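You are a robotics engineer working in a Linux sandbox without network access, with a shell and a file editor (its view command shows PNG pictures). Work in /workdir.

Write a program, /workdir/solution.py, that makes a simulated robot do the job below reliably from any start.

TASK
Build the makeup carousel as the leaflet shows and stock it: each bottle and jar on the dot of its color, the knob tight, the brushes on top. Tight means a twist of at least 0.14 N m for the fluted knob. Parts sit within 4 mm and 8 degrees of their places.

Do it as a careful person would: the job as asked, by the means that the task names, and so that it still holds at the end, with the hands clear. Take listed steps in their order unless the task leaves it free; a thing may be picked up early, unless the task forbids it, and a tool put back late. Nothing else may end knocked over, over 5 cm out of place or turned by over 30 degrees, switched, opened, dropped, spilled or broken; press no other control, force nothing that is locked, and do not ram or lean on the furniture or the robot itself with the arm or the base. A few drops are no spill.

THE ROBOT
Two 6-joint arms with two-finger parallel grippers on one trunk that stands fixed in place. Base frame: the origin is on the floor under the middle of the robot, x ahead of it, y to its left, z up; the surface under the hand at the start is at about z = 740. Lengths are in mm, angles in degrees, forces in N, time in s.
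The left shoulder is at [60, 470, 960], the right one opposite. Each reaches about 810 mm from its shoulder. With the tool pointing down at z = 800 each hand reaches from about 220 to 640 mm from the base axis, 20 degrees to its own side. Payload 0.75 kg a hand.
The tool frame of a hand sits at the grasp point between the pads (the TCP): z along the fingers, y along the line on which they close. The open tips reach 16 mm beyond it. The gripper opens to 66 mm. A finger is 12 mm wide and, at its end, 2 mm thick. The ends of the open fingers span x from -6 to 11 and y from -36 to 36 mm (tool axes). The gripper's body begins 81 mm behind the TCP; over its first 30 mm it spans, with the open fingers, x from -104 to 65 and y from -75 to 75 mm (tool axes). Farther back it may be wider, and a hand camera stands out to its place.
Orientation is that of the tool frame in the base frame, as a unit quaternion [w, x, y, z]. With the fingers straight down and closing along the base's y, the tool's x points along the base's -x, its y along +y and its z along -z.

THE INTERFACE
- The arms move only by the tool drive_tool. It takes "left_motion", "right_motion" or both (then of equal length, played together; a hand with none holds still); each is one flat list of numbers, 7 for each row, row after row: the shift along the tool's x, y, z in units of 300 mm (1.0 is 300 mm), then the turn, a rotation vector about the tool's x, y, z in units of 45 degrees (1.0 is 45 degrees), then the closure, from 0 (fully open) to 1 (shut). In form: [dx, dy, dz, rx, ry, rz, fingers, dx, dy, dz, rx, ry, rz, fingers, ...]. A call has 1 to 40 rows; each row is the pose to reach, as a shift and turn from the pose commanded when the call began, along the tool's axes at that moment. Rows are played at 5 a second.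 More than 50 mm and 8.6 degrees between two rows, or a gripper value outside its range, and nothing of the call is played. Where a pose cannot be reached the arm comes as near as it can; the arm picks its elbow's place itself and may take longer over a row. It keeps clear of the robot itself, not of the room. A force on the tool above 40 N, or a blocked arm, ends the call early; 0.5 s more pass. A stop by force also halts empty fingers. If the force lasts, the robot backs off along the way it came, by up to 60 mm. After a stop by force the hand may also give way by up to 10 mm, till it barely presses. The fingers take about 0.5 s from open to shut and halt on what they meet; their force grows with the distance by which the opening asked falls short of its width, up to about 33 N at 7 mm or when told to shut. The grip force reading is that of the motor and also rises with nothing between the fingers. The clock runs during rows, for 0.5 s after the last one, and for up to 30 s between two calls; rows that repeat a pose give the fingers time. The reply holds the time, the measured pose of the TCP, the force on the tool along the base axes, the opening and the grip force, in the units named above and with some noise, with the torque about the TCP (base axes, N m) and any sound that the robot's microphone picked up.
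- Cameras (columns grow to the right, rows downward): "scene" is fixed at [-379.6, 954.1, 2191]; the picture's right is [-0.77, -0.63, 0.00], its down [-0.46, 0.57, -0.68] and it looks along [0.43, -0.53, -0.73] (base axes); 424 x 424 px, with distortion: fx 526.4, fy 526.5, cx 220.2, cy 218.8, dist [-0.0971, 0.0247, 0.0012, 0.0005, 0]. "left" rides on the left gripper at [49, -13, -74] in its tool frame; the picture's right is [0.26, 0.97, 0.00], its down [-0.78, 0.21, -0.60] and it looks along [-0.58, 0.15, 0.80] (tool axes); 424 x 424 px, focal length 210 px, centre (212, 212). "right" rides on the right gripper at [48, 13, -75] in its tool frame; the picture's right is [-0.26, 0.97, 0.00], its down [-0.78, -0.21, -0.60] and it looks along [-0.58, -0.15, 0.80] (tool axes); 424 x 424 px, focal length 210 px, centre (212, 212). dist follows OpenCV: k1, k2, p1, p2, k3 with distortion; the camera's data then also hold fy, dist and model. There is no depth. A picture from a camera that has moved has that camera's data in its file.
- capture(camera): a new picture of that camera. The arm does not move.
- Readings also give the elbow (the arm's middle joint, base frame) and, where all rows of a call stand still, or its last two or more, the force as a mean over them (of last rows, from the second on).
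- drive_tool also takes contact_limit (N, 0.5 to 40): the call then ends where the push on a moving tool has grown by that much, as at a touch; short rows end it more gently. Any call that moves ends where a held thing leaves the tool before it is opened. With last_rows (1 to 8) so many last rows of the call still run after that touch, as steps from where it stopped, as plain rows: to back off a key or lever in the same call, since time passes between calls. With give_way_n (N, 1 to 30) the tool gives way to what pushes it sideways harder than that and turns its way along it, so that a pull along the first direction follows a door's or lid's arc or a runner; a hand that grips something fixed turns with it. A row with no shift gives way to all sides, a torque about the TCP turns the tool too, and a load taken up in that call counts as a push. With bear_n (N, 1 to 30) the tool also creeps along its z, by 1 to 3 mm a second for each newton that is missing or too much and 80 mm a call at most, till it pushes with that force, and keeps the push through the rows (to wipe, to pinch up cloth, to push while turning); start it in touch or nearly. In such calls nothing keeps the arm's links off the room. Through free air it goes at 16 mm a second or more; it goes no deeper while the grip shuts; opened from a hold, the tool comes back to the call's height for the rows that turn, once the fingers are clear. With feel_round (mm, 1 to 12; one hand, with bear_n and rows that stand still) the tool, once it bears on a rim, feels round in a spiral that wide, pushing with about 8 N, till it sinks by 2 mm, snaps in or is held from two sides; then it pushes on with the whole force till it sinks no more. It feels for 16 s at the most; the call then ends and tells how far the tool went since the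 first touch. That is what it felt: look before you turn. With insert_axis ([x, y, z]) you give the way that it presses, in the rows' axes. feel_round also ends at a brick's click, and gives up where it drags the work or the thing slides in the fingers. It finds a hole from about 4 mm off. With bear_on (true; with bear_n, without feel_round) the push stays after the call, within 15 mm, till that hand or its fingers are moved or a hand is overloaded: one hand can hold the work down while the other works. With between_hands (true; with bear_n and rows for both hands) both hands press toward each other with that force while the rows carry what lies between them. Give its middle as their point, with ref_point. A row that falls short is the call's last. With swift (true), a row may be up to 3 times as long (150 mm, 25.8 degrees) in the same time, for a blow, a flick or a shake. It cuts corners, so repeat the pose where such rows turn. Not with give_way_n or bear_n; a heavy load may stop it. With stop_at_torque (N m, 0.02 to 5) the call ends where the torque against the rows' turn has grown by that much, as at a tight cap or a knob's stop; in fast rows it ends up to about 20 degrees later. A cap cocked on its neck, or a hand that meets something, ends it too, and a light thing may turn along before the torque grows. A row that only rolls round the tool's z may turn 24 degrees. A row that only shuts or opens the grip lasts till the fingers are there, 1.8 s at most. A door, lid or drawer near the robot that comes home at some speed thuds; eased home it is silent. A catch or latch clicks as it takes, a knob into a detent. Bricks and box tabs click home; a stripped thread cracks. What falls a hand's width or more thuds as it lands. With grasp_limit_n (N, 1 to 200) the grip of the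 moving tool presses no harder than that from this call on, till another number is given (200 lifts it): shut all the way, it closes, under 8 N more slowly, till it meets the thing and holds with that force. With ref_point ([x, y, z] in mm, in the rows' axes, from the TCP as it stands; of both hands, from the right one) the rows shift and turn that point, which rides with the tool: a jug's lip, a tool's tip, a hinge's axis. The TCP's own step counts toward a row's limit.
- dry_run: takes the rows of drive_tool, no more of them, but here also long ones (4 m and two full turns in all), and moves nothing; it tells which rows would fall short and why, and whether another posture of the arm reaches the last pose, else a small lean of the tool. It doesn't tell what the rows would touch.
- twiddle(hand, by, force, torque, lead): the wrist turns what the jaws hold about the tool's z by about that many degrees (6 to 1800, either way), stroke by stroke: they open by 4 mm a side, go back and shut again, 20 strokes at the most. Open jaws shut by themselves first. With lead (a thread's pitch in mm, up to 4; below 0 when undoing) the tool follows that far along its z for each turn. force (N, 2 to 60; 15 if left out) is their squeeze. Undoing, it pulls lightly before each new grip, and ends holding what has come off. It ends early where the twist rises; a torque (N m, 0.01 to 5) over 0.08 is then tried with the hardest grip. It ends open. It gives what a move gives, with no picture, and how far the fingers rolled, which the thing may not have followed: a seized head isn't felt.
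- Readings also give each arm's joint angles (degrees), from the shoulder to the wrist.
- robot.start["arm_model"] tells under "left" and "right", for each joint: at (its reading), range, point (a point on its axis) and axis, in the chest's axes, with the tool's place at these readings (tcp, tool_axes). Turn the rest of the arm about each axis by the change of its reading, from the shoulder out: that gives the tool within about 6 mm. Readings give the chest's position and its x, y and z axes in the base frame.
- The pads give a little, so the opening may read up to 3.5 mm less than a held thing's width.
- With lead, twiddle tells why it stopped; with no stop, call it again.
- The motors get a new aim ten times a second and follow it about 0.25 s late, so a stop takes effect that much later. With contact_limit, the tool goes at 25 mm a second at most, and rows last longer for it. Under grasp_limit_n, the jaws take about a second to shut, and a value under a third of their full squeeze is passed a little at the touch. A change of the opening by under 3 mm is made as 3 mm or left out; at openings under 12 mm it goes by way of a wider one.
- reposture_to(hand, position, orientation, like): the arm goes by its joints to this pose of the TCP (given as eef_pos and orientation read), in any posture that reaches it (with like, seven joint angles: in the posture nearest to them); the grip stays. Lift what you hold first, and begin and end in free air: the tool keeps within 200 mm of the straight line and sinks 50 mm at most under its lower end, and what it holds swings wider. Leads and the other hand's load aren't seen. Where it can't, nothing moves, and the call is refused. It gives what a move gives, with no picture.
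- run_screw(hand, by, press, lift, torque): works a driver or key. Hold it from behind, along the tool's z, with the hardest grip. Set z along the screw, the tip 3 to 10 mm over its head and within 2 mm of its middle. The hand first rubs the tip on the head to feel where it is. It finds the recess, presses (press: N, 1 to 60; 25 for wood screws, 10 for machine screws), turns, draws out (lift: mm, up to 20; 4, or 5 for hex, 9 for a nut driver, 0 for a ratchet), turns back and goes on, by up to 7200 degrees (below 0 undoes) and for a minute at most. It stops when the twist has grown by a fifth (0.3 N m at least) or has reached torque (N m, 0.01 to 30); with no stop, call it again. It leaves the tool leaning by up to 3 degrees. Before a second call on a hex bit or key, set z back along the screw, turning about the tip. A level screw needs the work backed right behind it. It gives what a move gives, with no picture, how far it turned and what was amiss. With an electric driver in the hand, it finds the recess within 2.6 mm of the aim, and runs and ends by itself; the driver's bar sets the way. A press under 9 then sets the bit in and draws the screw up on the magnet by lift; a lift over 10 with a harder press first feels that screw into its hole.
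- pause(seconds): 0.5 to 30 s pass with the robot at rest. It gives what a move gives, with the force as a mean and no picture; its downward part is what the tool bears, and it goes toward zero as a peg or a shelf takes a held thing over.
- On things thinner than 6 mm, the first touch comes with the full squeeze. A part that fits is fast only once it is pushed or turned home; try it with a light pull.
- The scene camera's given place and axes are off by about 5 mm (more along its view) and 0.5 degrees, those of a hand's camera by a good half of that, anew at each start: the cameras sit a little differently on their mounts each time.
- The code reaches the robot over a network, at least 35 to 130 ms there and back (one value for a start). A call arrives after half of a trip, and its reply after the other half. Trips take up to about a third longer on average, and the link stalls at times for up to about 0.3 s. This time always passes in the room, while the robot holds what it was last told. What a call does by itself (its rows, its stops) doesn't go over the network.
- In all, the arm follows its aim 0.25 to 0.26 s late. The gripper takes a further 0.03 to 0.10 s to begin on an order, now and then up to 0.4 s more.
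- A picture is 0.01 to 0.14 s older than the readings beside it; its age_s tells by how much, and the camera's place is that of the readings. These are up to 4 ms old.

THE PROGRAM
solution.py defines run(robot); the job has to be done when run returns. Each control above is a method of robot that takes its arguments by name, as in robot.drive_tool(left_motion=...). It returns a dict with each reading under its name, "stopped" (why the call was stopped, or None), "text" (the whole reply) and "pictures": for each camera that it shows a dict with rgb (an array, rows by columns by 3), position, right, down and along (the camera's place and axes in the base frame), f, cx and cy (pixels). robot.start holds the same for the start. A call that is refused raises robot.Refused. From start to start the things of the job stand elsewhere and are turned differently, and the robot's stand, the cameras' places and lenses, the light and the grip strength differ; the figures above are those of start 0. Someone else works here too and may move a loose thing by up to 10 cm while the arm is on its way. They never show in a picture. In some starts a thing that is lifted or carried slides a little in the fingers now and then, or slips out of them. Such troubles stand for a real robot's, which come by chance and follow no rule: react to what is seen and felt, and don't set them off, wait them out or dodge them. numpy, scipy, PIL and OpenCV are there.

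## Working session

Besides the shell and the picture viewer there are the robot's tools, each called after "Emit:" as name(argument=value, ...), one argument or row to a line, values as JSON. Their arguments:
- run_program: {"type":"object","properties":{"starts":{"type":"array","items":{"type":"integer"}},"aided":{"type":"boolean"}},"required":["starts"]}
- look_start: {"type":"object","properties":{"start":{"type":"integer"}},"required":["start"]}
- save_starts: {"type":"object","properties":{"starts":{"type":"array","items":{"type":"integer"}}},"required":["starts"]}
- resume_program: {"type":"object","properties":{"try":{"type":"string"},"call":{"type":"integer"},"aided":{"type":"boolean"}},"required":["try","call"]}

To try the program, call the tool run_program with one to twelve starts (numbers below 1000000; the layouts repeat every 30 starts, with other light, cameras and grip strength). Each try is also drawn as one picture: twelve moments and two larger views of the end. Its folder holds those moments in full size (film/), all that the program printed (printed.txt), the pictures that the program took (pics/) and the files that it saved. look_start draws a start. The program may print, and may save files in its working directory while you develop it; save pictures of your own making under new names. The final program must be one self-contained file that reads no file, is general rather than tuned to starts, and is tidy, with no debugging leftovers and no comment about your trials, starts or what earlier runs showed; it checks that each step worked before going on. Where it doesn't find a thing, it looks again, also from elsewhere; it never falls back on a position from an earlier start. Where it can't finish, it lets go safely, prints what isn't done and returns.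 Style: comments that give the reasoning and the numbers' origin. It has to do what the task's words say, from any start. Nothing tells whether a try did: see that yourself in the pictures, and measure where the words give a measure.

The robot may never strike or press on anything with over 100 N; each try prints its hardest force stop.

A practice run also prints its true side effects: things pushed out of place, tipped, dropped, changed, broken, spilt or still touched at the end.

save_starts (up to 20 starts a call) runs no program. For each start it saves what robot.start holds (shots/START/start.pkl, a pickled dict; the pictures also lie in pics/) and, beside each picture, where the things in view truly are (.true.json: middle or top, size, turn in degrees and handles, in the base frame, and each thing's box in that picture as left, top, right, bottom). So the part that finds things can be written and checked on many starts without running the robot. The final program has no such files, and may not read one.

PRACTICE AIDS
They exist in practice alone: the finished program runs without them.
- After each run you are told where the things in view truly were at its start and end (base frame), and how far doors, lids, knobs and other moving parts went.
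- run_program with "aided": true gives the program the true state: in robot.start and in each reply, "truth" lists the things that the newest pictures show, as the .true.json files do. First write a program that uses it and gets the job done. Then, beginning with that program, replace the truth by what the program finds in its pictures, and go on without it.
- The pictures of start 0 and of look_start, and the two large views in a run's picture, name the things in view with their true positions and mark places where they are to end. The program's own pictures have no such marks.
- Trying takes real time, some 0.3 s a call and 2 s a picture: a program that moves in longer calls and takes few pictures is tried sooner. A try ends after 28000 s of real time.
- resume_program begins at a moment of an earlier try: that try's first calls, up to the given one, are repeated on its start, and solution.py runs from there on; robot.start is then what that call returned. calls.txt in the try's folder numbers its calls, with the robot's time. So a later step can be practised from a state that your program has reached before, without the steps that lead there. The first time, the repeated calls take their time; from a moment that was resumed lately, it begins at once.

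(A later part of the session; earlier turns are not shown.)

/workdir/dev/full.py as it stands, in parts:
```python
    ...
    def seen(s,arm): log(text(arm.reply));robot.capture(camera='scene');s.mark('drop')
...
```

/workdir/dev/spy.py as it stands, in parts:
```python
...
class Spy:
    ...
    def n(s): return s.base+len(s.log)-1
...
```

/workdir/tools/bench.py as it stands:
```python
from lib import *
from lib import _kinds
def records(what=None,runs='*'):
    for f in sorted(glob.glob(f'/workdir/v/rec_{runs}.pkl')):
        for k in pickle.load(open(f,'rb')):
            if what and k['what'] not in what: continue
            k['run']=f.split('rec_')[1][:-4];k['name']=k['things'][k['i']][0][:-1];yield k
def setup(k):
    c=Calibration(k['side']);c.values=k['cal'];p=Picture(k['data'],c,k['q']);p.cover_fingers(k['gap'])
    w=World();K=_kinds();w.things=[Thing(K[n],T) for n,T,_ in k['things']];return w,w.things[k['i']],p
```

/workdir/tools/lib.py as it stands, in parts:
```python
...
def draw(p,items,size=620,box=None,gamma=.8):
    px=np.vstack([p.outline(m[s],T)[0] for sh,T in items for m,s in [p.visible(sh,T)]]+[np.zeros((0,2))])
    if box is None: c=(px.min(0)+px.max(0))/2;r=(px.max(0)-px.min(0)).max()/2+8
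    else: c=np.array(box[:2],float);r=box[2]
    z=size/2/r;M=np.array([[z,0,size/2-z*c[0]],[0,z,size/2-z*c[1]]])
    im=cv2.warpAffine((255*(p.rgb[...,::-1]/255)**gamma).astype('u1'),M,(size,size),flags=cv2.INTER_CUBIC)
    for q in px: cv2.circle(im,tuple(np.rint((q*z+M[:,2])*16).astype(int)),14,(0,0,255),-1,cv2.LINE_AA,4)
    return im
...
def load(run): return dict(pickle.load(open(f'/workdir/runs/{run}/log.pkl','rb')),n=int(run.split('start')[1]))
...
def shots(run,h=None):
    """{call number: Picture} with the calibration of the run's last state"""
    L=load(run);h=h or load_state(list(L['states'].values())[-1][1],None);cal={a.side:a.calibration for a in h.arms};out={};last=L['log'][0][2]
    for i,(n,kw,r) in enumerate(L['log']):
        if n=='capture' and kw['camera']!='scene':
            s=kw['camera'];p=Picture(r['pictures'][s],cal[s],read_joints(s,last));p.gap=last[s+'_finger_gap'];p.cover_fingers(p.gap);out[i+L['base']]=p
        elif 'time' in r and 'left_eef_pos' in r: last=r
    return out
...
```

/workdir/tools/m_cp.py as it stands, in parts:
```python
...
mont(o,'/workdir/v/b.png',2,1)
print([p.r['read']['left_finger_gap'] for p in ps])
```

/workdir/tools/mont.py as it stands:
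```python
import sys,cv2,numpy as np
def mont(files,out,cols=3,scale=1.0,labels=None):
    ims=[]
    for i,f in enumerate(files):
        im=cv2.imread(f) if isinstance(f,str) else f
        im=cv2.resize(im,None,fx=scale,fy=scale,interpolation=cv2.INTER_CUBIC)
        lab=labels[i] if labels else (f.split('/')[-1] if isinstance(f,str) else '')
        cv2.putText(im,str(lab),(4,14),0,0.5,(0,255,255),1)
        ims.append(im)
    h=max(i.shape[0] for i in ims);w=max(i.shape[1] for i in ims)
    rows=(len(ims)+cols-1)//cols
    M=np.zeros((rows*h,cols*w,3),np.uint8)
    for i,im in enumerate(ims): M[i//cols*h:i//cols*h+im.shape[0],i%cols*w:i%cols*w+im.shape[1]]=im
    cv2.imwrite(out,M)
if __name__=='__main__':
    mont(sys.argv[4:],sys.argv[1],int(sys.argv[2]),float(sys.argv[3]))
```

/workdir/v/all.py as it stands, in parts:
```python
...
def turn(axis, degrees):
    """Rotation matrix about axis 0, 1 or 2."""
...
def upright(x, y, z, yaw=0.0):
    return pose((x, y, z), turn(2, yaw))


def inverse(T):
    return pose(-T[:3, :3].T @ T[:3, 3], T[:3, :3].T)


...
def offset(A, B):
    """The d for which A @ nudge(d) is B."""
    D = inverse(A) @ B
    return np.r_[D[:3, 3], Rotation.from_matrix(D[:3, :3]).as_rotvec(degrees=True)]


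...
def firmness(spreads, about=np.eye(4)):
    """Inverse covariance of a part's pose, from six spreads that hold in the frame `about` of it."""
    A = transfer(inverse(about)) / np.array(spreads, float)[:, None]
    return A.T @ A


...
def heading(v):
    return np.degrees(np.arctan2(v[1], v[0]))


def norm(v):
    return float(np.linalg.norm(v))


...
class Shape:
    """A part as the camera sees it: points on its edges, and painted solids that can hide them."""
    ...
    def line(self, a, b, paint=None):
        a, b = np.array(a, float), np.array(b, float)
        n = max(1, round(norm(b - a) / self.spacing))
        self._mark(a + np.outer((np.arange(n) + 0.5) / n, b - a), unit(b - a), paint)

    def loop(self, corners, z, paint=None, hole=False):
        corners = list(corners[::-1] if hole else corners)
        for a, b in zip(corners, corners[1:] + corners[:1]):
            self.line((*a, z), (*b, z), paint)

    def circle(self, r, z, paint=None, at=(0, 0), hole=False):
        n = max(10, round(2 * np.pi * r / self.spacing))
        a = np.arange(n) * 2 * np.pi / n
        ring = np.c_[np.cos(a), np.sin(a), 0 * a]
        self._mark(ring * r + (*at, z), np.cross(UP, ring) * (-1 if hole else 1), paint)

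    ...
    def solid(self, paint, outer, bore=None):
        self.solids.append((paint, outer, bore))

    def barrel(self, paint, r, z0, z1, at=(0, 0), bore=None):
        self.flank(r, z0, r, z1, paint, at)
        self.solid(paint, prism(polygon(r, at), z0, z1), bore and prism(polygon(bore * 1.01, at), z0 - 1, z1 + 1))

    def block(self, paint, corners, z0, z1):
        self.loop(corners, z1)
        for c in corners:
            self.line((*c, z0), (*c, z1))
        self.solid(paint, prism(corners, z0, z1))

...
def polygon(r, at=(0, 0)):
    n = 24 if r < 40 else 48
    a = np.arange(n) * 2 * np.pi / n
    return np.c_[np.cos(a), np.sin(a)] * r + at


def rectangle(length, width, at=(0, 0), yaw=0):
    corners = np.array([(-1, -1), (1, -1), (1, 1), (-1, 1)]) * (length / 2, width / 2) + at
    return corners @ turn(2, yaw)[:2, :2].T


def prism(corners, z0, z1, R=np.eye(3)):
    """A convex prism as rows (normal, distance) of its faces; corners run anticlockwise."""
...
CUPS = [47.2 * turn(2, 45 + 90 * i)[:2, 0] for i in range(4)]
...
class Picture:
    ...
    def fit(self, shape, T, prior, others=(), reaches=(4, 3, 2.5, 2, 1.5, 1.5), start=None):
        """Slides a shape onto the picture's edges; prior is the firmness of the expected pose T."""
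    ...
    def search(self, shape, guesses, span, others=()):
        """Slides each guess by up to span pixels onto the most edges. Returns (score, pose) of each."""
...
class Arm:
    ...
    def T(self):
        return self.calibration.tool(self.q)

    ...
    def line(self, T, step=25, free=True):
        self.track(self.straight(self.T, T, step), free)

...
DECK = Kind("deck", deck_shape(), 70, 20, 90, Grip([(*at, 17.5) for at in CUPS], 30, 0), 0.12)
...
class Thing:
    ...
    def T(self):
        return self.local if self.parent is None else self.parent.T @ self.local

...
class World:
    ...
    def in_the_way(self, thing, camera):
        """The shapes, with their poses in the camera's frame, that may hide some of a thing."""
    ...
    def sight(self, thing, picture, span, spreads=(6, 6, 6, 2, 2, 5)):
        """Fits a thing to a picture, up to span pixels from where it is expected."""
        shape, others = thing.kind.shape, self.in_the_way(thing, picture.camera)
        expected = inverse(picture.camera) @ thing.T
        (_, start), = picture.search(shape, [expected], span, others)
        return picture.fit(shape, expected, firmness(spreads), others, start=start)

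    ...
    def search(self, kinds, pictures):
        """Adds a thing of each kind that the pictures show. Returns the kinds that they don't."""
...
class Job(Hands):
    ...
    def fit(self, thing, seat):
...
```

```bash
cd /workdir/tools; cat > t9.py <<'E'
from bench import *
ims=[];seen=collections.Counter()
for k in records(['spot']):
    if k['name']!='deck' or seen[k['run']]>=1: continue
    w,t,p=setup(k);f=w.sight(t,p,k['span'],(6,6,.5,.3,.3,4))
    if norm(f.T[:3,3])>150 or t.T[2,3]>750: continue
    seen[k['run']]+=1;ims.append(draw(p,[(t.kind.shape,f.T)],size=900,box=(230,130,130)));print(k['run'],k['call'],f.match)
    if len(ims)==2: break
cv2.imwrite('/workdir/v/a.png',np.hstack(ims))
E
python3 t9.py; cat shapefit.py | head -50
```

```text
031_start0 518 0.6928838951310862
031_start24 55 0.7602179836512262
from lib import *
def groups(marks):
    """labels for runs of marks: horizontal edges by height and cue, flanks by direction"""
    lab=[];k=-1;prev=None
    for m in marks:
        hor=abs(m[5])<1e-6
        key=(round(m[2],1) if hor else 'side',tuple(m[6:]))
        lab.append(key)
    return lab
def shapefit(samples,label,iters=6,zs=.7):
    """samples: (picture, shape, T in camera, others); label(mark)->group key"""
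    keys={};Ts=[s[2] for s in samples];par={}
    for it in range(iters):
        reach=(3,3,2,2,1.5,1.5)[min(it,5)];rows=[]
        for n,(p,shape,T0,others) in enumerate(samples):
            T=Ts[n];marks,seen=p.visible(shape,T,others);marks=marks[seen].copy()
            if len(marks)<12: continue
            lab=[label(m) for m in marks];g=np.array([keys.setdefault(l,len(keys)) for l in lab])
            hor=np.abs(marks[:,5])<1e-6
            nrm=np.where(hor[:,None],np.cross(marks[:,3:6],UP),unit(marks[:,:3]*(1,1,0)))
            d=np.array([par.get(k,np.zeros(2)) for k in g]);marks[:,:3]+=d[:,:1]*UP*hor[:,None]+d[:,1:]*nrm
            px,normals,_=p.outline(marks,T);gaps,st=p.nearest_edges(px,normals,marks[:,6:],reach)
            pts=carry(T,marks[:,:3]);pull=np.c_[normals,-(normals*pts[:,:2]).sum(1)/pts[:,2]]*p.focal/pts[:,2:]@T[:3,:3]
            J=np.c_[pull,np.radians(np.cross(marks[:,:3],pull))];w=np.minimum(st/15,1)/(1+(gaps*3/reach)**2)/.64
            rows.append((n,g,J,pull[:,2]*hor,(pull*nrm).sum(1),gaps,w,st))
        G=len(keys);N=2*G+6*len(samples);H=np.eye(N)*1e-6;b=np.zeros(N);cnt=np.zeros(G);ok=np.zeros(G)
        for k in range(G): H[2*k,2*k]+=1/9;H[2*k+1,2*k+1]+=1/9;b[2*k:2*k+2]-=par.get(k,np.zeros(2))/9
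        for n,g,J,jz,jn,gaps,w,st in rows:
            A=np.zeros((len(g),N));A[np.arange(len(g)),2*g]=jz;A[np.arange(len(g)),2*g+1]=jn;i=slice(2*G+6*n,2*G+6*n+6);A[:,i]=J
            H+=A.T@(A*w[:,None]);b+=A.T@(w*gaps);P=firmness((3,3,zs,.15,.15,3));H[i,i]+=P;b[i]+=P@offset(Ts[n],samples[n][2])
            np.add.at(cnt,g,1);np.add.at(ok,g,(st>0)&(np.abs(gaps)<.9))
        x=np.linalg.solve(H,b);C=np.sqrt(np.diag(np.linalg.inv(H)))
        for k in range(G): par[k]=par.get(k,np.zeros(2))+x[2*k:2*k+2]
        Ts=[T@nudge(x[2*G+6*n:2*G+6*n+6]) for n,T in enumerate(Ts)]
    for l,k in sorted(keys.items(),key=lambda a:str(a[0])):
        if cnt[k]>20: print('  ',l,'dz %.2f±%.2f dn %.2f±%.2f n %d ok %.2f'%(par[k][0],C[2*k],par[k][1],C[2*k+1],cnt[k],ok[k]/cnt[k]))
    print('   mean pose dz',np.mean([offset(s[2],T)[2] for s,T in zip(samples,Ts)]).round(2))
    return Ts
def generic(m):
    if abs(m[5])>1e-6: return ('side',int(round(norm(m[:2]))))
    return (round(float(m[2]),1),'out' if np.cross(m[:3],m[3:6])[2]>0 else 'in')
def marked(run):
    L=load(run);P=shots(run)
    for key,(n,b) in L['states'].items():
        if n in P: yield key,load_state(b,None),P[n]
```

View /workdir/v/a.png

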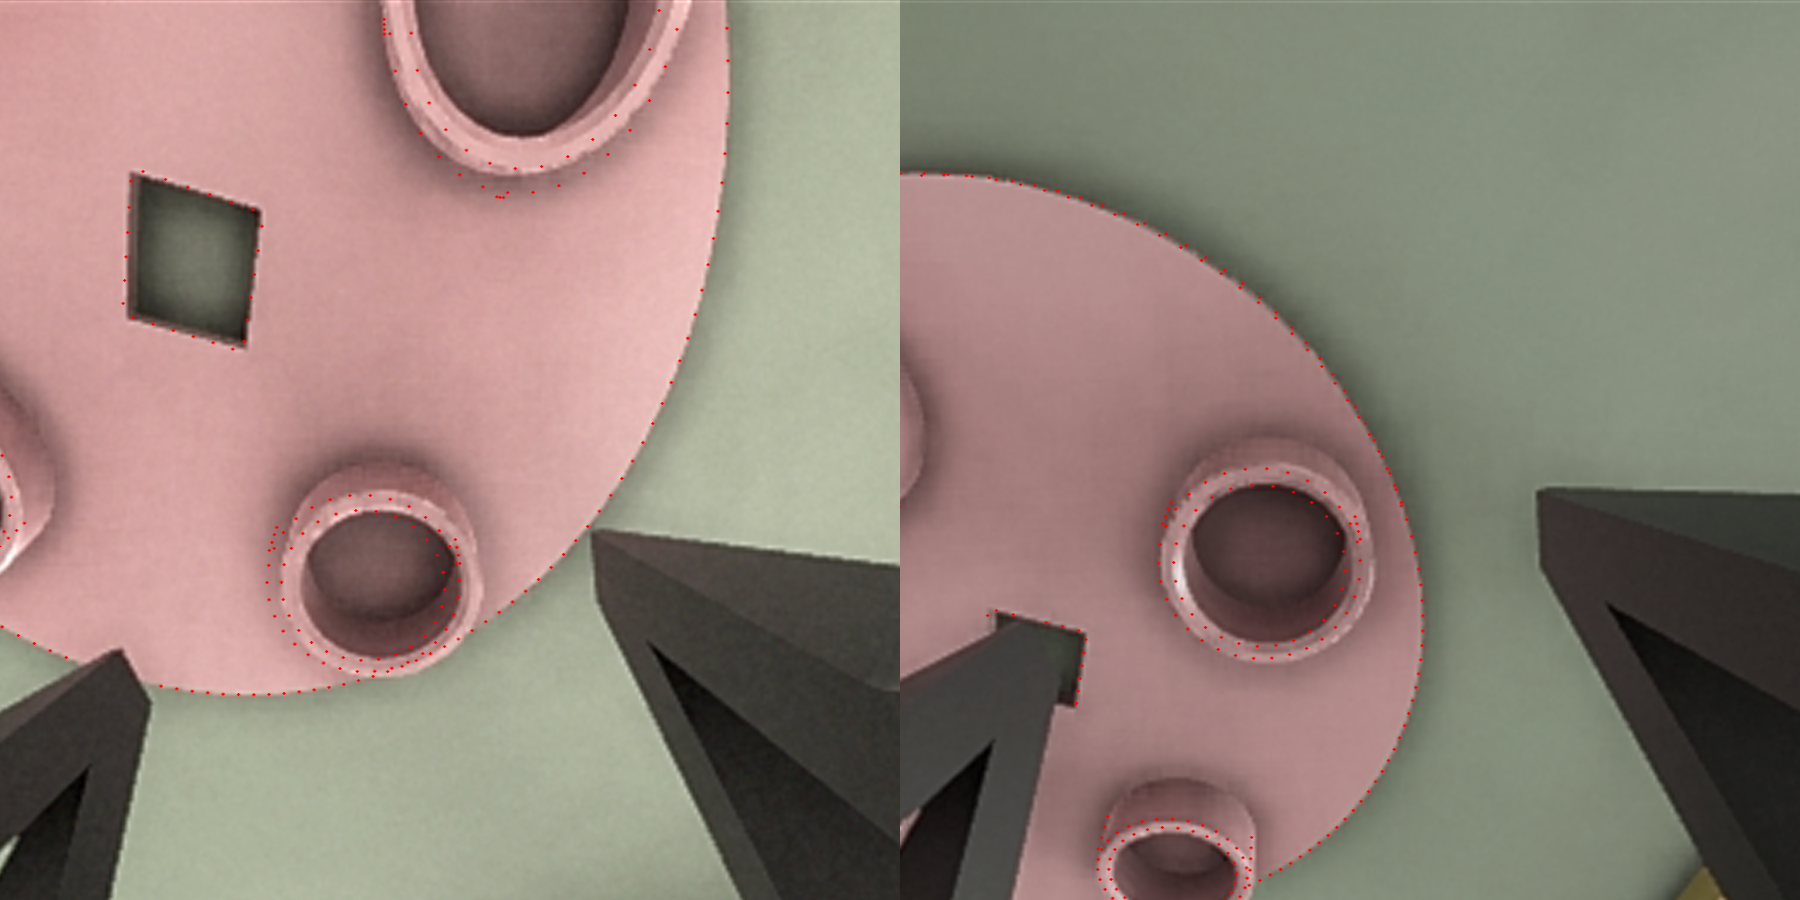

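```bash
cd /workdir/tools; cat > t9.py <<'E'
from bench import *
disc=Shape(1.5);disc.circle(69.5,1,'pink');disc.circle(69.5,7.5);disc.loop(rectangle(16.8,16.8),7.5,hole=True);disc.solids=DECK.shape.solids
cup=Shape(1.2);cup.circle(14.8,20.3);cup.circle(12.6,20.3,hole=True);cup.solid('pink',prism(polygon(15),0,20),prism(polygon(12.7),-1,21))
R=collections.defaultdict(list)
for k in records(['spot']):
    if k['name']!='deck': continue
    w,t,p=setup(k)
    if t.T[2,3]>750 and any(n.startswith('knob') and T[2,3]>800 for n,T,_ in k['things']): continue
    f=w.sight(t,p,k['span'],(6,6,.5,.3,.3,4))
    f=p.fit(disc,f.T,firmness((3,3,1,.3,.3,4)),w.in_the_way(t,p.camera))
    if f.match<.75 or f.visible<.35: continue
    for c in CUPS:
        T=f.T@upright(*c,0,heading(c))
        (_,s),=p.search(cup,[T],8,w.in_the_way(t,p.camera))
        g=p.fit(cup,T,firmness((3,3,1,.01,.01,.01)),w.in_the_way(t,p.camera),start=s)
        if g.match>.75 and g.visible>.7: R[k['run']].append((*offset(T,g.T)[:3],g.match,norm(g.T[:3,3])))
for r,v in R.items(): v=np.array(v);print(r,len(v),np.median(v,0),v.std(0))
E
python3 t9.py
```

```text
031_start0 1 [  1.09  -0.08   0.72   0.8  240.24] [0. 0. 0. 0. 0.]
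031_start2 2 [ -0.34   0.03  -0.61   0.81 220.88] [ 0.87  0.24  0.23  0.03 97.24]
031_start24 29 [  1.13  -0.05   0.44   0.88 315.75] [ 0.32  0.29  0.46  0.08 53.13]
031_start26 6 [  1.29   0.11   0.16   0.8  211.71] [ 0.45  0.36  0.7   0.05 53.52]
031_start4 6 [  1.     0.23   0.04   0.81 208.9 ] [ 0.28  0.81  0.8   0.02 66.46]
031_start8 5 [  1.63  -0.01  -0.04   0.79 242.61] [ 0.59  0.67  0.62  0.03 65.83]
```

```bash
cd /workdir/tools; cat > opt.py <<'E'
from bench import *
def samples(name,what=('spot',),far=400,each=1,keep=lambda k,t:True):
    out=[]
    for k in records(what):
        if not k['name'].endswith(name): continue
        w,t,p=setup(k)
        if not keep(k,t) or norm((inverse(p.camera)@t.T)[:3,3])>far: continue
        out.append(k)
    S=[]
    for k in out[::each]:
        w,t,p=setup(k);f=w.sight(t,p,k.get('span',1),(6,6,.5,.3,.3,4))
        if f.match>.45: p.__dict__.pop('slopes');S.append([p,inverse(p.camera)@t.T,f.T,w.in_the_way(t,p.camera),k])
    return S
def descend(make,par,S,steps=(1,.5,.25),prior=firmness((6,6,.6,.3,.3,4))):
    def score(par,keep=False):
        sh=make(**par);ms=[]
        for s in S:
            f=s[0].fit(sh,s[1],prior,s[3],reaches=(3,2,1.5),start=s[2]);ms.append(f.match)
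            if keep: s[2]=f.T
        return np.mean(ms)
    score(par,True);best=score(par);print('start',len(S),best,flush=True)
    for st in steps:
        for key in par:
            for way in (1,-1):
                moved=False
                while True:
                    trial=dict(par);trial[key]+=way*st;v=score(trial)
                    if v<=best+.001: break
                    par,best,moved=trial,v,True
                if moved: score(par,True);best=score(par);break
        print(st,round(best,3),{k:round(v,2) for k,v in par.items()},flush=True)
    return par
E
cat > t9.py <<'E'
from opt import *
def make(at,top,ro,ri,zi,floor,R,hole,rf):
    s = Shape(2.93)
    s.circle(R, 1, "pink");s.circle(R, floor)
    s.loop(rectangle(hole, hole), floor, hole=True)
    s.solid("pink", prism(polygon(R), 0, floor), prism(rectangle(hole,hole), -1, 19))
    for i in range(4):
        c=at*turn(2,45+90*i)[:2,0]
        s.barrel("pink", rf, floor, min(top,zi)-.8, c, bore=ri)
        s.circle(ro, top, at=c);s.circle(ri, zi, at=c, hole=True)
    return s
S=samples('deck',each=4,far=260)
descend(make,dict(at=48.7,top=20.3,ro=14.8,ri=12.6,zi=20.3,floor=7.5,R=69.5,hole=16.8,rf=15.3),S,steps=(.8,.4,.2))
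E
time OMP_NUM_THREADS=1 python3 t9.py
```

```text
start 27 0.7211512010931043
0.8 0.738 {'at': 47.9, 'top': 20.3, 'ro': 14.8, 'ri': 12.6, 'zi': 20.3, 'floor': 7.5, 'R': 69.5, 'hole': 16.8, 'rf': 15.3}
0.4 0.832 {'at': 48.3, 'top': 20.3, 'ro': 15.6, 'ri': 12.6, 'zi': 19.9, 'floor': 6.7, 'R': 69.5, 'hole': 16.8, 'rf': 15.7}
0.2 0.862 {'at': 48.3, 'top': 20.7, 'ro': 15.4, 'ri': 12.4, 'zi': 19.9, 'floor': 6.9, 'R': 69.5, 'hole': 16.8, 'rf': 15.7}
real	0m19.896s
user	0m19.616s
sys	0m0.260s
```

```bash
cd /workdir/tools; cat > t9.py <<'E'
from opt import *
def deck(at,top,ro,ri,zi,floor,R,hole,rf,R0,z0):
    s = Shape(2.93)
    s.circle(R0, z0, "pink");s.circle(R, floor)
    s.loop(rectangle(hole, hole), floor, hole=True)
    s.solid("pink", prism(polygon(R), 0, floor), prism(rectangle(hole,hole), -1, 19))
    for i in range(4):
        c=at*turn(2,45+90*i)[:2,0]
        s.barrel("pink", rf, floor, min(top,zi)-.8, c, bore=ri)
        s.circle(ro, top, at=c);s.circle(ri, zi, at=c, hole=True)
    return s
def foot(r1,z1,r2,z2,rs,zs,rt,zt):
    s = Shape(2.93);s.circle(r1,z1);s.circle(r2,z2,'gold');s.solid("gold", prism(polygon(r1), 0, z1));s.barrel("steel", rs, z1, zs);s.circle(rt,zt);return s
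def ring(r,r0,z0,r1,z1,ri,zi):
    s = Shape();s.barrel("steel", r, z0, min(z1,zi), bore=ri);s.circle(r0,z0);s.circle(r1,z1);s.circle(ri,zi, hole=True);return s
def bottle(paint,cap):
    def make(length,width,shoulder,top,rc,rt,z0,lt,wt):
        s = Shape();c=rectangle(length,width)
        s.loop(rectangle(lt,wt),shoulder)
        for a in c: s.line((*a,z0),(*a,shoulder))
        s.solid(paint,prism(rectangle(min(length,lt),min(width,wt)),z0,shoulder));s.loop(c,z0,paint);s.barrel(cap,rc,shoulder,top);s.circle(rt,top);return s
    return make
def column(w,top,boss,zb,rs,zs,rib,y,t,zr):
    s = Shape();s.block("white", rectangle(w,w), 0, top);s.loop(rectangle(w,w), 0);s.block("white", rectangle(boss,boss), top,zb);s.barrel("steel", rs,zb,zs);s.circle(rs,zs)
    for yaw, v in itertools.product(range(0, 360, 90), (y,-y)): s.block("white", rectangle(rib-16,t, ((rib+16)/2, v), yaw), 0, zr)
    return s
def knob(rh,rb,z1,r1,z2,rt,zt,r2):
    s = Shape(1.47);s.barrel(None, rh, 0, z1);s.circle(rb, 0);s.barrel(None, r1,z1,z2);s.circle(r2,z1);s.solid("gold", prism(polygon(rt), z2,zt));s.circle(rt,zt);return s
both=('spot','held')
for n in sys.argv[1:]:
    print(n)
    st=(.8,.4,.4,.2)
    if n=='deck': descend(deck,dict(at=48.3,top=20.7,ro=15.4,ri=12.4,zi=19.9,floor=6.9,R=69.5,hole=16.8,rf=15.7,R0=69.5,z0=1),samples('deck',both,each=3,far=260),st)
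    if n=='foot': descend(foot,dict(r1=72.5,z1=14,r2=74.8,z2=10,rs=8,zs=49,rt=5.4,zt=52),samples('foot',each=2,far=300),(2,1,.5,.25))
    if n=='ring': descend(ring,dict(r=28,r0=28,z0=0,r1=28,z1=12,ri=8.55,zi=12),samples('ring',both,far=200,each=2),st)
    if n=='foundation': descend(bottle('tan','black'),dict(length=27.6,width=27.6,shoulder=59.4,top=83,rc=9.2,rt=9.2,z0=1,lt=27.6,wt=27.6),samples('foundation',both,far=230,each=2),st)
    if n=='perfume': descend(bottle('blue','gold'),dict(length=46,width=24,shoulder=55,top=79,rc=9.2,rt=9.2,z0=1,lt=46,wt=24),samples('perfume',both,far=230),st)
    if n=='column': descend(column,dict(w=32,top=102.3,boss=16,zb=106.3,rs=4,zs=122,rib=23,y=3.9,t=3.2,zr=98),samples('column',both,far=260),st)
    if n=='knob': descend(knob,dict(rh=8.7,rb=8.7,z1=20.7,r1=14.8,z2=34,rt=11.9,zt=36.7,r2=14.8),samples('knob',both,far=220),st)
E
(OMP_NUM_THREADS=1 python3 t9.py deck foot knob > ../v/o1.txt &  OMP_NUM_THREADS=1 python3 t9.py ring foundation perfume column > ../v/o2.txt; wait); cat ../v/o1.txt ../v/o2.txt | grep -v "^0.[48]\|^[12] "
```

```text
deck
start 40 0.8427062556750492
0.2 0.847 {'at': 48.3, 'top': 20.7, 'ro': 15.4, 'ri': 12.4, 'zi': 19.9, 'floor': 6.9, 'R': 69.5, 'hole': 16.8, 'rf': 15.7, 'R0': 68.7, 'z0': 1}
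foot
start 35 0.8236869425340667
0.5 0.964 {'r1': 72.0, 'z1': 16, 'r2': 70.8, 'z2': 10, 'rs': 8, 'zs': 48, 'rt': 5.4, 'zt': 54}
0.25 0.967 {'r1': 72.25, 'z1': 16, 'r2': 70.8, 'z2': 10, 'rs': 8, 'zs': 48, 'rt': 5.4, 'zt': 54}
knob
start 23 0.8796244421484704
0.2 0.906 {'rh': 8.7, 'rb': 8.7, 'z1': 19.5, 'r1': 14.8, 'z2': 34.0, 'rt': 11.9, 'zt': 37.1, 'r2': 14.0}
ring
start 17 0.8396686029377946
0.2 0.898 {'r': 28.8, 'r0': 28, 'z0': 1.6, 'r1': 27.8, 'z1': 12.8, 'ri': 8.55, 'zi': 12}
foundation
start 36 0.8054698273019368
0.2 0.822 {'length': 26.8, 'width': 27.6, 'shoulder': 59.4, 'top': 83, 'rc': 9.2, 'rt': 9.2, 'z0': 1.2, 'lt': 27.4, 'wt': 27.0}
perfume
start 26 0.8026264747919285
0.2 0.859 {'length': 44.4, 'width': 23.2, 'shoulder': 56.2, 'top': 79, 'rc': 9.2, 'rt': 9.2, 'z0': 0.2, 'lt': 44.8, 'wt': 23.2}
column
start 28 0.7868650187567484
0.2 0.805 {'w': 31.6, 'top': 103.1, 'boss': 16, 'zb': 106.7, 'rs': 4, 'zs': 122, 'rib': 23, 'y': 3.7, 't': 3.2, 'zr': 98.8}
```

```bash
cd /workdir/tools; cat > t8.py <<'E'
from lib import *
def show(run,a,b,every=1,names=('big turntable','carousel foot','top deck','grooved column')):
    L=load(run)
    for i in range(a,b,every):
        n,kw,r=L['log'][i]
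        if n!='drive_tool': continue
        tr={t['name']:t for t in r.get('truth') or []}
        kn=[t for t in tr.values() if 'knob' in t['name']]
        print(i,[k[0] for k in kw if k.endswith('motion')][0],'L',np.round(r['left_force']),'R',np.round(r['right_force']),np.array(r['right_eef_pos']),r['right_finger_gap'],*[(tr[m]['centre'],tr[m]['tilt']) for m in names if m in tr],*[(t['centre'],t['tilt']) for t in kn],(r['stopped'] or '')[:90])
if __name__=='__main__':
    show('031_start4',552,565,1,('big turntable',));show('031_start4',565,678,7,('big turntable',));show('031_start4',674,690,1,('big turntable',))
E
python3 t8.py | sed 's/\.0\b//g;s/  */ /g'
```

```text
552 l L [0. 1. 3.] R [ 4. -0. 2.] [ 296.2 -475.9 1075.5] 38.5 ([342, -35, 785], 0) 
553 l L [-5. 4. 3.] R [ 4. -1. 1.] [ 296.1 -475.9 1075.4] 38.5 ([342, -35, 785], 0) 
554 l L [-6. 5. 3.] R [2. 0. 2.] [ 296. -475.9 1075.4] 38.5 ([342, -35, 785], 0) 
555 l L [-8. 7. 2.] R [3. 0. 2.] [ 296. -475.9 1075.4] 38.5 ([342, -35, 785], 0) 
556 r L [-6. 5. 4.] R [-7. -3. -3.] [ 395.1 -332.5 1066.4] 38.5 ([342, -35, 785], 0) 
557 r L [-5. 4. 3.] R [-7. -9. -2.] [ 381.2 -101.4 996.6] 38.5 ([342, -35, 785], 0) 
558 r L [-4. 3. 3.] R [ -6. -10. -2.] [348.2 -38.5 968.9] 38.5 ([342, -35, 785], 0) 
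559 r L [-3. 3. 3.] R [ -7. -13. -3.] [347.9 -37. 967.7] 47.5 ([342, -35, 785], 0) 
561 r L [-2. 3. 3.] R [-0. -2. 2.] [343.4 -34.4 920.6] 47.5 ([342, -35, 785], 0) 
562 r L [1. 1. 3.] R [-2. -4. -1.] [344.8 -35.7 920.6] 47.5 ([342, -35, 785], 0) 
563 r L [ 2. -0. 3.] R [-1. -1. 1.] [345.7 -35.7 920.8] 28.8 ([342, -35, 785], 0) 
564 r L [2. 0. 2.] R [-2. -4. 0.] [345.6 -36.1 920.7] 28.8 ([342, -35, 785], 0) 
565 r L [ 1. -0. 2.] R [2. 3. 4.] [345.8 -35.9 920.6] 28.8 ([342, -35, 785], 0) 
572 r L [1. 0. 2.] R [ -8. -10. 0.] [345.1 -35.4 919.9] 28.5 ([343, -35, 785], 0) 
579 r L [0. 0. 1.] R [-3. -4. -0.] [345.4 -35.3 919.8] 28.5 ([343, -35, 785], 0) 
586 r L [0. 0. 3.] R [-4. -5. -0.] [346. -35.4 919.7] 28.5 ([343, -35, 785], 0) 
593 r L [-1. 1. 1.] R [4. 6. 6.] [346.1 -35.6 919.8] 28.9 ([343, -35, 785], 0) 
600 r L [-1. 2. 1.] R [-2. -2. -1.] [346.1 -35.6 918.9] 43.9 ([343, -35, 785], 0) 
607 r L [ 0. -0. 2.] R [-0. -1. 0.] [344.8 -36.2 918.1] 28.8 ([343, -35, 785], 0) 
614 r L [-0. 1. 2.] R [-0. 2. -1.] [345.9 -35.3 917.9] 28.8 ([343, -35, 785], 0) 
621 r L [-1. 0. 2.] R [2. 3. 1.] [347.3 -36.2 918.7] 28.8 ([343, -35, 785], 0) 
628 r L [-0. 0. 2.] R [1. 3. 0.] [346.9 -35.9 918.6] 43.8 ([343, -35, 785], 0) 
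635 r L [-0. -0. 1.] R [-1. -2. 1.] [344.9 -35.9 917.6] 28.8 ([343, -35, 785], 0) 
642 r L [-0. -0. 2.] R [ 2. 3. -0.] [345.6 -36.5 916.8] 29 ([343, -35, 785], 0) 
649 r L [ 0. -0. 2.] R [4. 8. 1.] [345.7 -35.7 916.5] 44 ([343, -35, 785], 0) 
656 r L [0. 0. 1.] R [ 0. -0. 2.] [345.5 -36.6 913.1] 29 ([343, -35, 785], 0) 
663 r L [-0. 0. 2.] R [-5. -9. 0.] [345.4 -36.3 912.9] 28.7 ([343, -35, 785], 0) 
670 r L [-0. 0. 2.] R [-2. -2. -1.] [345.7 -36.2 912.7] 28.7 ([343, -36, 785], 0) 
677 r L [-0. 1. 3.] R [ 0. -0. 0.] [346. -36.3 912.7] 44 ([343, -36, 785], 0) 
674 r L [0. 0. 2.] R [2. 4. 2.] [345.7 -36. 912.8] 28.7 ([343, -36, 785], 0) 
675 r L [ 0. -0. 1.] R [-1. -1. 1.] [345.6 -36. 912.8] 29 ([343, -36, 785], 0) 
676 r L [0. 1. 1.] R [-1. -2. 1.] [345.6 -36. 912.8] 29 ([343, -36, 785], 0) 
677 r L [-0. 1. 3.] R [ 0. -0. 0.] [346. -36.3 912.7] 44 ([343, -36, 785], 0) 
678 r L [-1. 0. 1.] R [-4. -8. -2.] [346.2 -37.2 911.7] 44 ([343, -36, 785], 0) 
679 r L [-0. -0. 0.] R [-0. 1. 1.] [346.7 -37.1 912. ] 44 ([343, -36, 785], 0) 
681 r L [ 1. -1. 1.] R [ 2. 2. -5.] [346.5 -35.6 914.1] 44 ([343, -36, 785], 0) 
682 r L [-1. 0. 1.] R [ 6. 10. -0.] [347.7 -34.7 918. ] 28.8 ([343, -36, 785], 0) 
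683 r L [1. 1. 2.] R [6. 8. 0.] [352.1 -38.3 918.2] 26 ([343, -35, 785], 0) 
684 r L [-2. 1. 1.] R [-0. -1. 2.] [351.9 -43.4 921.2] 0 ([343, -35, 786], 3) stopped in row 4 (right hand): the held thing left the tool; the commanded pose is now the
686 r L [-1. 1. 1.] R [2. 0. 3.] [352.3 -45.4 917.2] 43.9 ([343, -35, 786], 2) 
687 r L [-1. 0. 0.] R [ 1. 1. -4.] [352.9 -44.8 966.2] 43.9 ([343, -35, 786], 2) 
688 r L [-0. 0. 2.] R [6. 0. 4.] [ 309.4 -466.6 1080.1] 43.9 ([343, -35, 785], 1) 
689 r L [0. 0. 0.] R [6. 0. 4.] [ 296. -475.6 1078.4] 43.9 ([343, -35, 785], 1) 
```

```bash
cd /workdir/tools; cat > t8.py <<'E'
from lib import *
for s in (0,2,4,8,12,24,26):
    L=load(f'031_start{s}');print('==',s)
    for name in ('big turntable','grooved column','top deck'):
        last=None;out=[]
        for i,(n,kw,r) in enumerate(L['log']):
            for t in r.get('truth') or []:
                if t['name']==name:
                    k=(t['centre'][2],t['tilt'])
                    if 780<k[0]<{'big turntable':803,'grooved column':850,'top deck':895}[name] and k[0]>{'big turntable':780,'grooved column':825,'top deck':875}[name] and (last is None or abs(k[0]-last[0])>1): out.append('%d:%d/%d'%(i,*k));last=k
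        print(name,*out)
    print(' marks',[(k,v[0]) for k,v in L['states'].items() if k[:4] in('turn','colu','deck','knob','tigh')])
E
python3 t8.py; awk '$1>=396 && $1<=425' ../runs/031_start0/log.txt | grep -E "peck|lowered|after|plan"| cut -c1-120
```

```text
== 0
big turntable 179:800/9 183:798/7 185:785/0
grooved column 396:837/1 397:832/0 658:834/1 659:836/0 663:832/0
top deck 531:892/1 532:883/0 658:885/1 659:887/0 663:883/0
 marks [('turntable1', 187), ('column1', 399), ('deck1', 537), ('knob1', 559), ('tight1', 700)]
== 2
big turntable 187:796/1 189:785/1 190:787/0 191:785/0 192:788/0 193:785/0 196:787/0 197:785/0 221:787/4 222:785/0 224:787/4 226:785/0 230:787/4 232:785/0 234:787/4 236:785/0 242:787/4 243:785/0 246:787/4 248:785/0
grooved column 442:841/0 443:832/0 444:834/0 445:832/0 446:834/1 447:832/0 448:835/1 449:832/0 629:835/1 630:832/1
top deck 593:888/0 594:883/0 601:885/5 602:883/0 629:886/1 630:883/1
 marks [('turntable1', 199), ('column1', 452), ('deck1', 603), ('knob1', 634)]
== 4
big turntable 174:789/1 175:785/0
grooved column 378:836/0 379:833/0
top deck 514:891/1 517:883/0 684:885/5 690:883/0
 marks [('turntable1', 178), ('column1', 382), ('deck1', 522), ('knob1', 545)]
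== 8
big turntable 237:791/1 238:787/1 239:789/0 240:785/0
grooved column 467:841/0 468:832/0 676:834/0 681:836/0 697:832/0 737:834/1 738:832/0 747:834/1 751:832/0
top deck 613:890/0 614:893/0 615:885/0 617:883/0 676:885/0 684:887/0 697:883/0 748:885/1 751:883/0
 marks [('turntable1', 243), ('column1', 471), ('deck1', 620), ('knob1', 642), ('tight1', 793)]
== 12
big turntable 216:792/3 218:790/3 219:793/3 220:788/3 221:791/3 222:788/3 224:785/0
grooved column 454:841/0 455:832/0 535:834/4 539:832/0
top deck
 marks [('turntable1', 226), ('column1', 458)]
== 24
big turntable 191:799/7 193:797/6 194:799/7 195:785/0
grooved column 505:840/0 506:832/0 507:837/0 508:832/0 509:836/1 510:832/1 511:836/1 512:833/1 513:838/2 514:832/0
top deck 62:892/0
 marks [('turntable1', 197), ('column1', 516)]
== 26
big turntable 201:787/0 202:785/0
grooved column 424:845/0 425:834/0 426:832/0 624:834/1 628:832/0
top deck 562:891/1 564:893/1 566:883/1 603:887/5 616:883/0 625:885/1 628:883/0
 marks [('turntable1', 204), ('column1', 428), ('deck1', 571), ('knob1', 592), ('tight1', 707)]
396 lowered 0 [ 2.58  1.31  1.39  0.51 -0.26 -0.13] [1.8, 1.6, 2.4]
399 after [ 0.31  0.17 -0.47 -0.24 -0.26 -0.25] 0.85 0.45
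399 plan divider right 2.5 10
418 peck [ 0.74  0.06 95.53  0.04  0.08 -0.23] [11.5, 15.3, 1.9]
419 lowered 78 [ 1.86 -1.03 76.45 -0.06 -0.42 -0.03] [3.1, 5.0, 3.5]
420 lowered 58 [ 1.45 -0.65 59.83 -0.04 -0.13 -0.16] [1.3, 2.5, 3.9]
421 lowered 42 [ 1.12  0.02 43.99  0.07  0.02 -0.41] [-0.3, -0.5, 3.0]
422 lowered 26 [ 3.13 -0.59 27.59 -0.11 -0.45 -0.13] [0.4, 2.1, 3.0]
423 lowered 10 [ 1.34 -0.6  10.92  0.1  -0.12 -0.19] [-0.4, -1.2, 2.7]
424 lowered -2 [ 1.62 -0.82  0.    0.06 -0.18 -0.12] [1.5, 0.4, 3.2]
```

```bash
cd /workdir/tools; f(){ echo "== $1"; awk -v a=$2 -v b=$3 '$1>=a && $1<=b' ../runs/031_start$1/log.txt | grep -vE "spot|twist" | cut -c1-110; }; f 0 160 187; f 24 172 197; f 2 585 603; python3 - <<'E' | sed 's/\.0\b//g;s/  */ /g'
from t8b import *
E
cat > t8.py <<'E'
from lib import *
def show(run,a,b,every=1,names=('big turntable','carousel foot','top deck','grooved column')):
    L=load(run)
    for i in range(a,b,every):
        n,kw,r=L['log'][i]
        if n!='drive_tool': continue
        tr={t['name']:t for t in r.get('truth') or []};s=[k.split('_')[0] for k in kw if k.endswith('motion')][0]
        print(i,s,np.round(r[s+'_force']),np.array(r[s+'_eef_pos']),r[s+'_finger_gap'],*[(tr[m]['centre'],tr[m]['yaw'],tr[m]['tilt']) for m in names if m in tr],(r['stopped'] or '')[:90])
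if __name__=='__main__':
    show('031_start26',596,618,1,('big turntable','top deck'));show('031_start0',168,187,1,('big turntable','carousel foot'))
E
python3 t8.py | sed 's/\.0\b//g;s/  */ /g'
```

```text
== 0
166 grip 23.5 [-0.24  0.23 -0.69 -0.36  0.75  0.5 ]
170 held [-0.37  0.01  0.58  0.7  -0.6  -0.19] 0.77 0.24
176 held [ 0.   -0.    0.05  0.    0.04  0.02] 0.76 0.24
176 peck [ 1.48 -0.98 20.33 -0.15 -0.21  0.09] [-0.4, -1.1, 3.4]
177 lowered 2 [ 4.74 -1.44 18.55 -0.1  -1.23 -0.36] [-2.4, 4.2, 13.4]
179 lowered 4 [ 4.36 -1.38 13.17 -0.18 -0.97 -0.35] [-1.6, 2.3, 9.9]
181 lowered -4 [ 4.62 -3.14 12.71 -0.31 -1.37 -0.39] [-4.8, 6.7, 15.0]
183 lowered -5 [ 3.97 -3.45 11.67 -0.34 -1.35 -0.65] [-4.2, 6.2, 15.6]
187 after [-3.06 -0.32 -1.63 -0.13  0.51 -0.48] 0.91 0.48
187 MARK turntable1 1145
187 plan yellow jar right 0.4 20
== 24
174 held [ 0.07  0.01 -0.09 -0.05  1.23  0.2 ] 0.41 0.19
174 slid? [ 1.33 -0.03  5.02  0.04 -1.48  0.05] 0.82 0.21
180 held [ 0.01 -0.01 -0.01  0.    0.01  0.01] 0.81 0.21
180 peck [-2.74  2.49 23.68  0.26  0.64  0.04] [-2.8, 4.0, 3.7]
186 held [-0.01 -0.    0.   -0.    0.   -0.01] 0.81 0.21
186 peck [-0.82  1.23 21.73  0.28  0.21  0.28] [-4.8, 7.8, 0.7]
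187 lowered 4 [-4.69  1.56 19.91  0.34  1.25 -0.35] [-2.9, 3.2, 14.5]
189 lowered 7 [-4.51  1.22 19.32  0.27  1.11 -0.36] [-3.2, 5.3, 10.8]
191 lowered 5 [-4.87  1.55 12.46  0.15  1.27 -0.39] [-0.3, 0.9, 5.3]
193 lowered -5 [-5.12  2.93 10.92  0.33  1.43 -0.72] [-3.6, 3.2, 13.0]
197 after [ 2.54  0.89 -0.61 -0.15 -0.22 -2.56] 0.87 0.46
197 MARK turntable1 1157
197 plan yellow jar right 0.2 0
== 2
589 grip 30.2 [-1.35 -0.45 -0.02  0.13  0.01  0.17]
592 held [-1.34  0.71  0.06 -0.83 -0.17 -1.35] 0.79 0.46
595 held [ 0.02  0.12 -0.04 -0.15  0.04  0.33] 0.82 0.46
595 peck [ 0.24 -0.52  1.93  0.03 -0.23 -0.34] [1.3, -0.3, 7.1]
596 lowered -2 [ 0.11 -0.6   1.88 -0.07 -0.24 -0.3 ] [-0.4, -3.4, 7.5]
598 lowered -3 [-0.39 -0.79  1.65 -0.59  0.16 -0.13] [1.4, 1.1, 9.1]
600 lowered -4 [-0.64 -1.    1.1  -0.72  0.19 -0.2 ] [0.8, -1.0, 10.2]
603 after [-0.5   0.16  2.27  0.01 -0.24 -1.15] 0.74 0.58
603 MARK deck1 3416
603 plan knob right 0.0 0
596 left [ 2. -1. 4.] [362.7 76.5 876.4] 55.4 ([326, -56, 785], -17, 0) ([325, -57, 883], -16, 0) 
597 left [ 1. -1. 0.] [361.9 76.2 876.5] 66 ([326, -56, 785], -17, 0) ([325, -57, 883], -16, 0) 
599 left [-1. 1. 0.] [362. 76.2 876.5] 18.4 ([326, -56, 785], -17, 0) ([325, -57, 883], -16, 0) 
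600 left [-6. 7. 3.] [356.8 50.8 840.6] 18.4 ([326, -56, 785], -17, 0) ([325, -57, 883], -16, 0) 
601 left [-5. 6. 3.] [353. 38.8 817.2] 18.4 ([326, -56, 785], -17, 0) ([325, -57, 883], -16, 0) 
602 left [-7. 8. 3.] [353. 38.1 817.2] 2.7 ([326, -56, 785], -17, 0) ([325, -57, 883], -16, 0) 
603 right [-6. -2. -3.] [ 380.2 -337. 1058.7] 38.4 ([326, -56, 785], -17, 0) ([326, -54, 887], -32, 5) 
604 right [-7. -7. -2.] [ 362.8 -119.4 996.4] 38.4 ([326, -57, 785], -17, 0) ([326, -54, 887], -32, 5) 
605 right [ -5. -11. -3.] [331.6 -57.7 970.2] 38.4 ([326, -57, 785], -17, 0) ([326, -54, 887], -32, 5) 
606 right [ 0. -0. -0.] [332.3 -57. 970.8] 47.3 ([326, -57, 785], -17, 0) ([326, -54, 887], -32, 5) 
608 right [-2. -1. 2.] [326.2 -60.4 920.4] 47.3 ([326, -57, 785], -17, 0) ([328, -54, 886], -31, 7) 
609 right [-5. -8. 0.] [324.7 -59.8 918.7] 28.9 ([326, -57, 785], -17, 0) ([328, -54, 886], -31, 7) 
610 right [-0. -1. -0.] [324. -58.2 918.7] 28.9 ([326, -57, 785], -17, 0) ([327, -55, 886], -31, 7) 
611 right [1. 2. 1.] [325.3 -58.5 918.7] 29.2 ([326, -57, 785], -17, 0) ([326, -57, 887], -31, 7) 
612 right [1. 0. 2.] [326.4 -59.7 918.9] 28.9 ([326, -57, 785], -18, 0) ([325, -56, 887], -31, 6) 
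613 right [4. 6. 5.] [326.6 -60.4 918.7] 28.9 ([326, -57, 785], -18, 0) ([325, -55, 887], -30, 7) 
614 right [ 0. -1. -0.] [326.4 -60.5 918.2] 28.9 ([326, -57, 785], -18, 0) ([327, -55, 886], -29, 7) 
615 right [-2. -5. 0.] [326.5 -60.8 918.4] 28.9 ([326, -57, 785], -18, 0) ([327, -55, 886], -29, 6) 
616 right [-0. 0. -0.] [326.5 -60.8 918.3] 43.9 ([326, -57, 785], -18, 0) ([326, -57, 883], -21, 0) 
617 right [1. 0. 1.] [324.9 -61.3 916.5] 43.9 ([326, -57, 785], -18, 0) ([326, -57, 883], -21, 0) 
168 left [-6. 14. -4.] [380.6 -50.6 925.3] 23.5 ([381, -51, 912], -22, 2) ([375, -55, 766], -60, 0) 
169 left [ 2. -1. 1.] [377.2 -56.2 856.1] 23.5 ([378, -56, 843], -21, 3) ([375, -55, 766], -60, 0) 
171 left [-8. 16. -1.] [374.5 -57. 831.2] 23.5 ([376, -56, 818], -21, 1) ([375, -55, 766], -60, 0) 
172 left [-1. 3. -2.] [373.6 -54.3 827.5] 23.5 ([374, -54, 814], -21, 1) ([375, -55, 766], -60, 0) 
173 left [-6. 14. -2.] [373.9 -53.9 827.6] 23.5 ([375, -53, 814], -21, 1) ([375, -55, 766], -60, 0) 
174 left [-5. 12. -1.] [374.8 -55.3 829.2] 23.5 ([376, -54, 816], -21, 1) ([375, -55, 766], -60, 0) 
175 left [-0. -1. 3.] [374.2 -56.5 820. ] 23.5 ([375, -56, 807], -21, 1) ([375, -55, 766], -60, 0) 
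177 left [-2. 4. 13.] [376.5 -57.9 818.2] 23.5 ([377, -57, 805], -21, 7) ([375, -55, 766], -60, 0) 
178 left [ 7. -14. -8.] [376.2 -56.3 821.3] 23.5 ([376, -55, 808], -21, 9) ([375, -55, 766], -60, 0) 
179 left [-2. 2. 10.] [376.3 -57.8 812.8] 23.5 ([377, -56, 800], -21, 9) ([375, -55, 766], -60, 0) 
180 left [ 4. -8. -10.] [374.2 -54.7 813. ] 23.5 ([374, -54, 800], -21, 9) ([372, -52, 766], -60, 0) 
181 left [-5. 7. 15.] [375.7 -59.4 812.4] 23.5 ([376, -58, 799], -21, 8) ([374, -57, 766], -59, 0) 
182 left [ 11. -22. -12.] [373.9 -56.9 812.3] 23.5 ([374, -56, 799], -21, 8) ([373, -55, 766], -59, 0) 
183 left [-4. 6. 16.] [375. -59.5 811.3] 23.5 ([375, -58, 798], -22, 7) ([374, -57, 766], -59, 0) 
184 left [ 2. -2. -12.] [373.2 -56.3 811.4] 23.5 ([373, -55, 799], -21, 7) ([372, -54, 766], -60, 0) 
185 left [ 4. -9. -4.] [374.9 -59.4 821.2] 33.5 ([372, -54, 785], -22, 0) ([372, -54, 766], -60, 0) 
186 left [ 1. -2. -6.] [375.8 -60.2 867.3] 33.5 ([372, -54, 785], -22, 0) ([372, -54, 766], -60, 0) Traceback (most recent call last):
  File "<stdin>", line 1, in <module>
ModuleNotFoundError: No module named 't8b'
```

```bash
cd /workdir/tools; cat > t9.py <<'E'
from lib import *
def diff(run,a,b):
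    L=load(run);last=None
    for i in range(a,b):
        n,kw,r=L['log'][i]
        if n=='capture' or not r.get('truth'): continue
        tr=r['truth'];s=[k.split('_')[0] for k in kw if k.endswith('motion')]
        print(i,s,r['time'],r['left_eef_pos'],r['left_finger_gap'],r['right_eef_pos'],r['right_finger_gap'],[l for l in r['text'].split('\n') if 'sound' in l or 'heard' in l])
        if last and len(last)==len(tr):
            for x,y in zip(last,tr):
                if x['name']==y['name'] and (norm(np.subtract(x['centre'],y['centre']))>1.5 or abs(x['yaw']-y['yaw'])>2 or abs(x['tilt']-y['tilt'])>1): print('     ',x['name'],x['centre'],y['centre'],x['yaw'],y['yaw'],y['tilt'])
        last=tr
diff('031_start26',600,606)
print([t['name'] for t in load('031_start26')['log'][603][2]['truth']])
import os
run=[os.path.basename(p) for p in glob.glob('/workdir/runs/026*')][0];print(run)
L=load(run);last=None
for i,(n,kw,r) in enumerate(L['log']):
    for t in r.get('truth') or []:
        if t['name']=='top deck':
            if last and t['centre'][2]>870 and abs(t['yaw']-last['yaw'])>8 and last['centre'][2]==883: diff(run,i-5,i+2)
            last=t
E
python3 t9.py | sed 's/\.0\b//g;s/  */ /g'
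```

```text
600 ['left'] 1347.4 [356.8, 50.8, 840.6] 18.4 [294.5, -473.8, 1075] 38.4 []
601 ['left'] 1349.9 [353, 38.8, 817.2] 18.4 [294.4, -473.8, 1075.1] 38.4 []
602 ['left'] 1351.2 [353, 38.1, 817.2] 2.7 [294.3, -473.8, 1075.1] 38.4 []
603 ['right'] 1356 [352.8, 37.6, 817.5] 2.7 [380.2, -337, 1058.7] 38.4 []
 balm jar [407, -46, 795] [406, -43, 791] 35 37 0
 top deck [325, -57, 883] [326, -54, 887] -16 -32 5
604 ['right'] 1360.8 [352.9, 37.3, 817.4] 2.7 [362.8, -119.4, 996.4] 38.4 []
605 ['right'] 1363.4 [353, 37.2, 817.4] 2.7 [331.6, -57.7, 970.2] 38.4 []
['carousel foot', 'big turntable', 'nail lacquer', 'nail lacquer', 'balm jar', 'balm jar', 'foundation bottle', 'foundation bottle', 'perfume bottle', 'grooved column', 'divider', 'divider', 'divider', 'divider', 'top deck', 'kabuki brush']
026_start3
316 ['right'] 620.4 [246.8, -8.9, 818.2] 2.9 [344.9, -44.8, 929.8] 28.3 []
317 ['right'] 621.3 [246.8, -9, 818.2] 2.9 [344.4, -45.2, 930.3] 28.3 []
318 ['right'] 622.3 [246.7, -9, 818.2] 2.9 [344.3, -45, 931.4] 28.3 []
319 ['right'] 623.2 [246.7, -9.1, 818.2] 2.9 [344.4, -44.8, 931.8] 28.3 []
320 ['right'] 624.6 [246.7, -9.1, 818.1] 2.9 [344.4, -41.7, 930.2] 28.3 []
321 ['right'] 626.1 [246.8, -9.1, 818.1] 2.9 [344.9, -41, 929.8] 28.3 []
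 top deck [346, -45, 883] [348, -39, 886] 159 137 9
```

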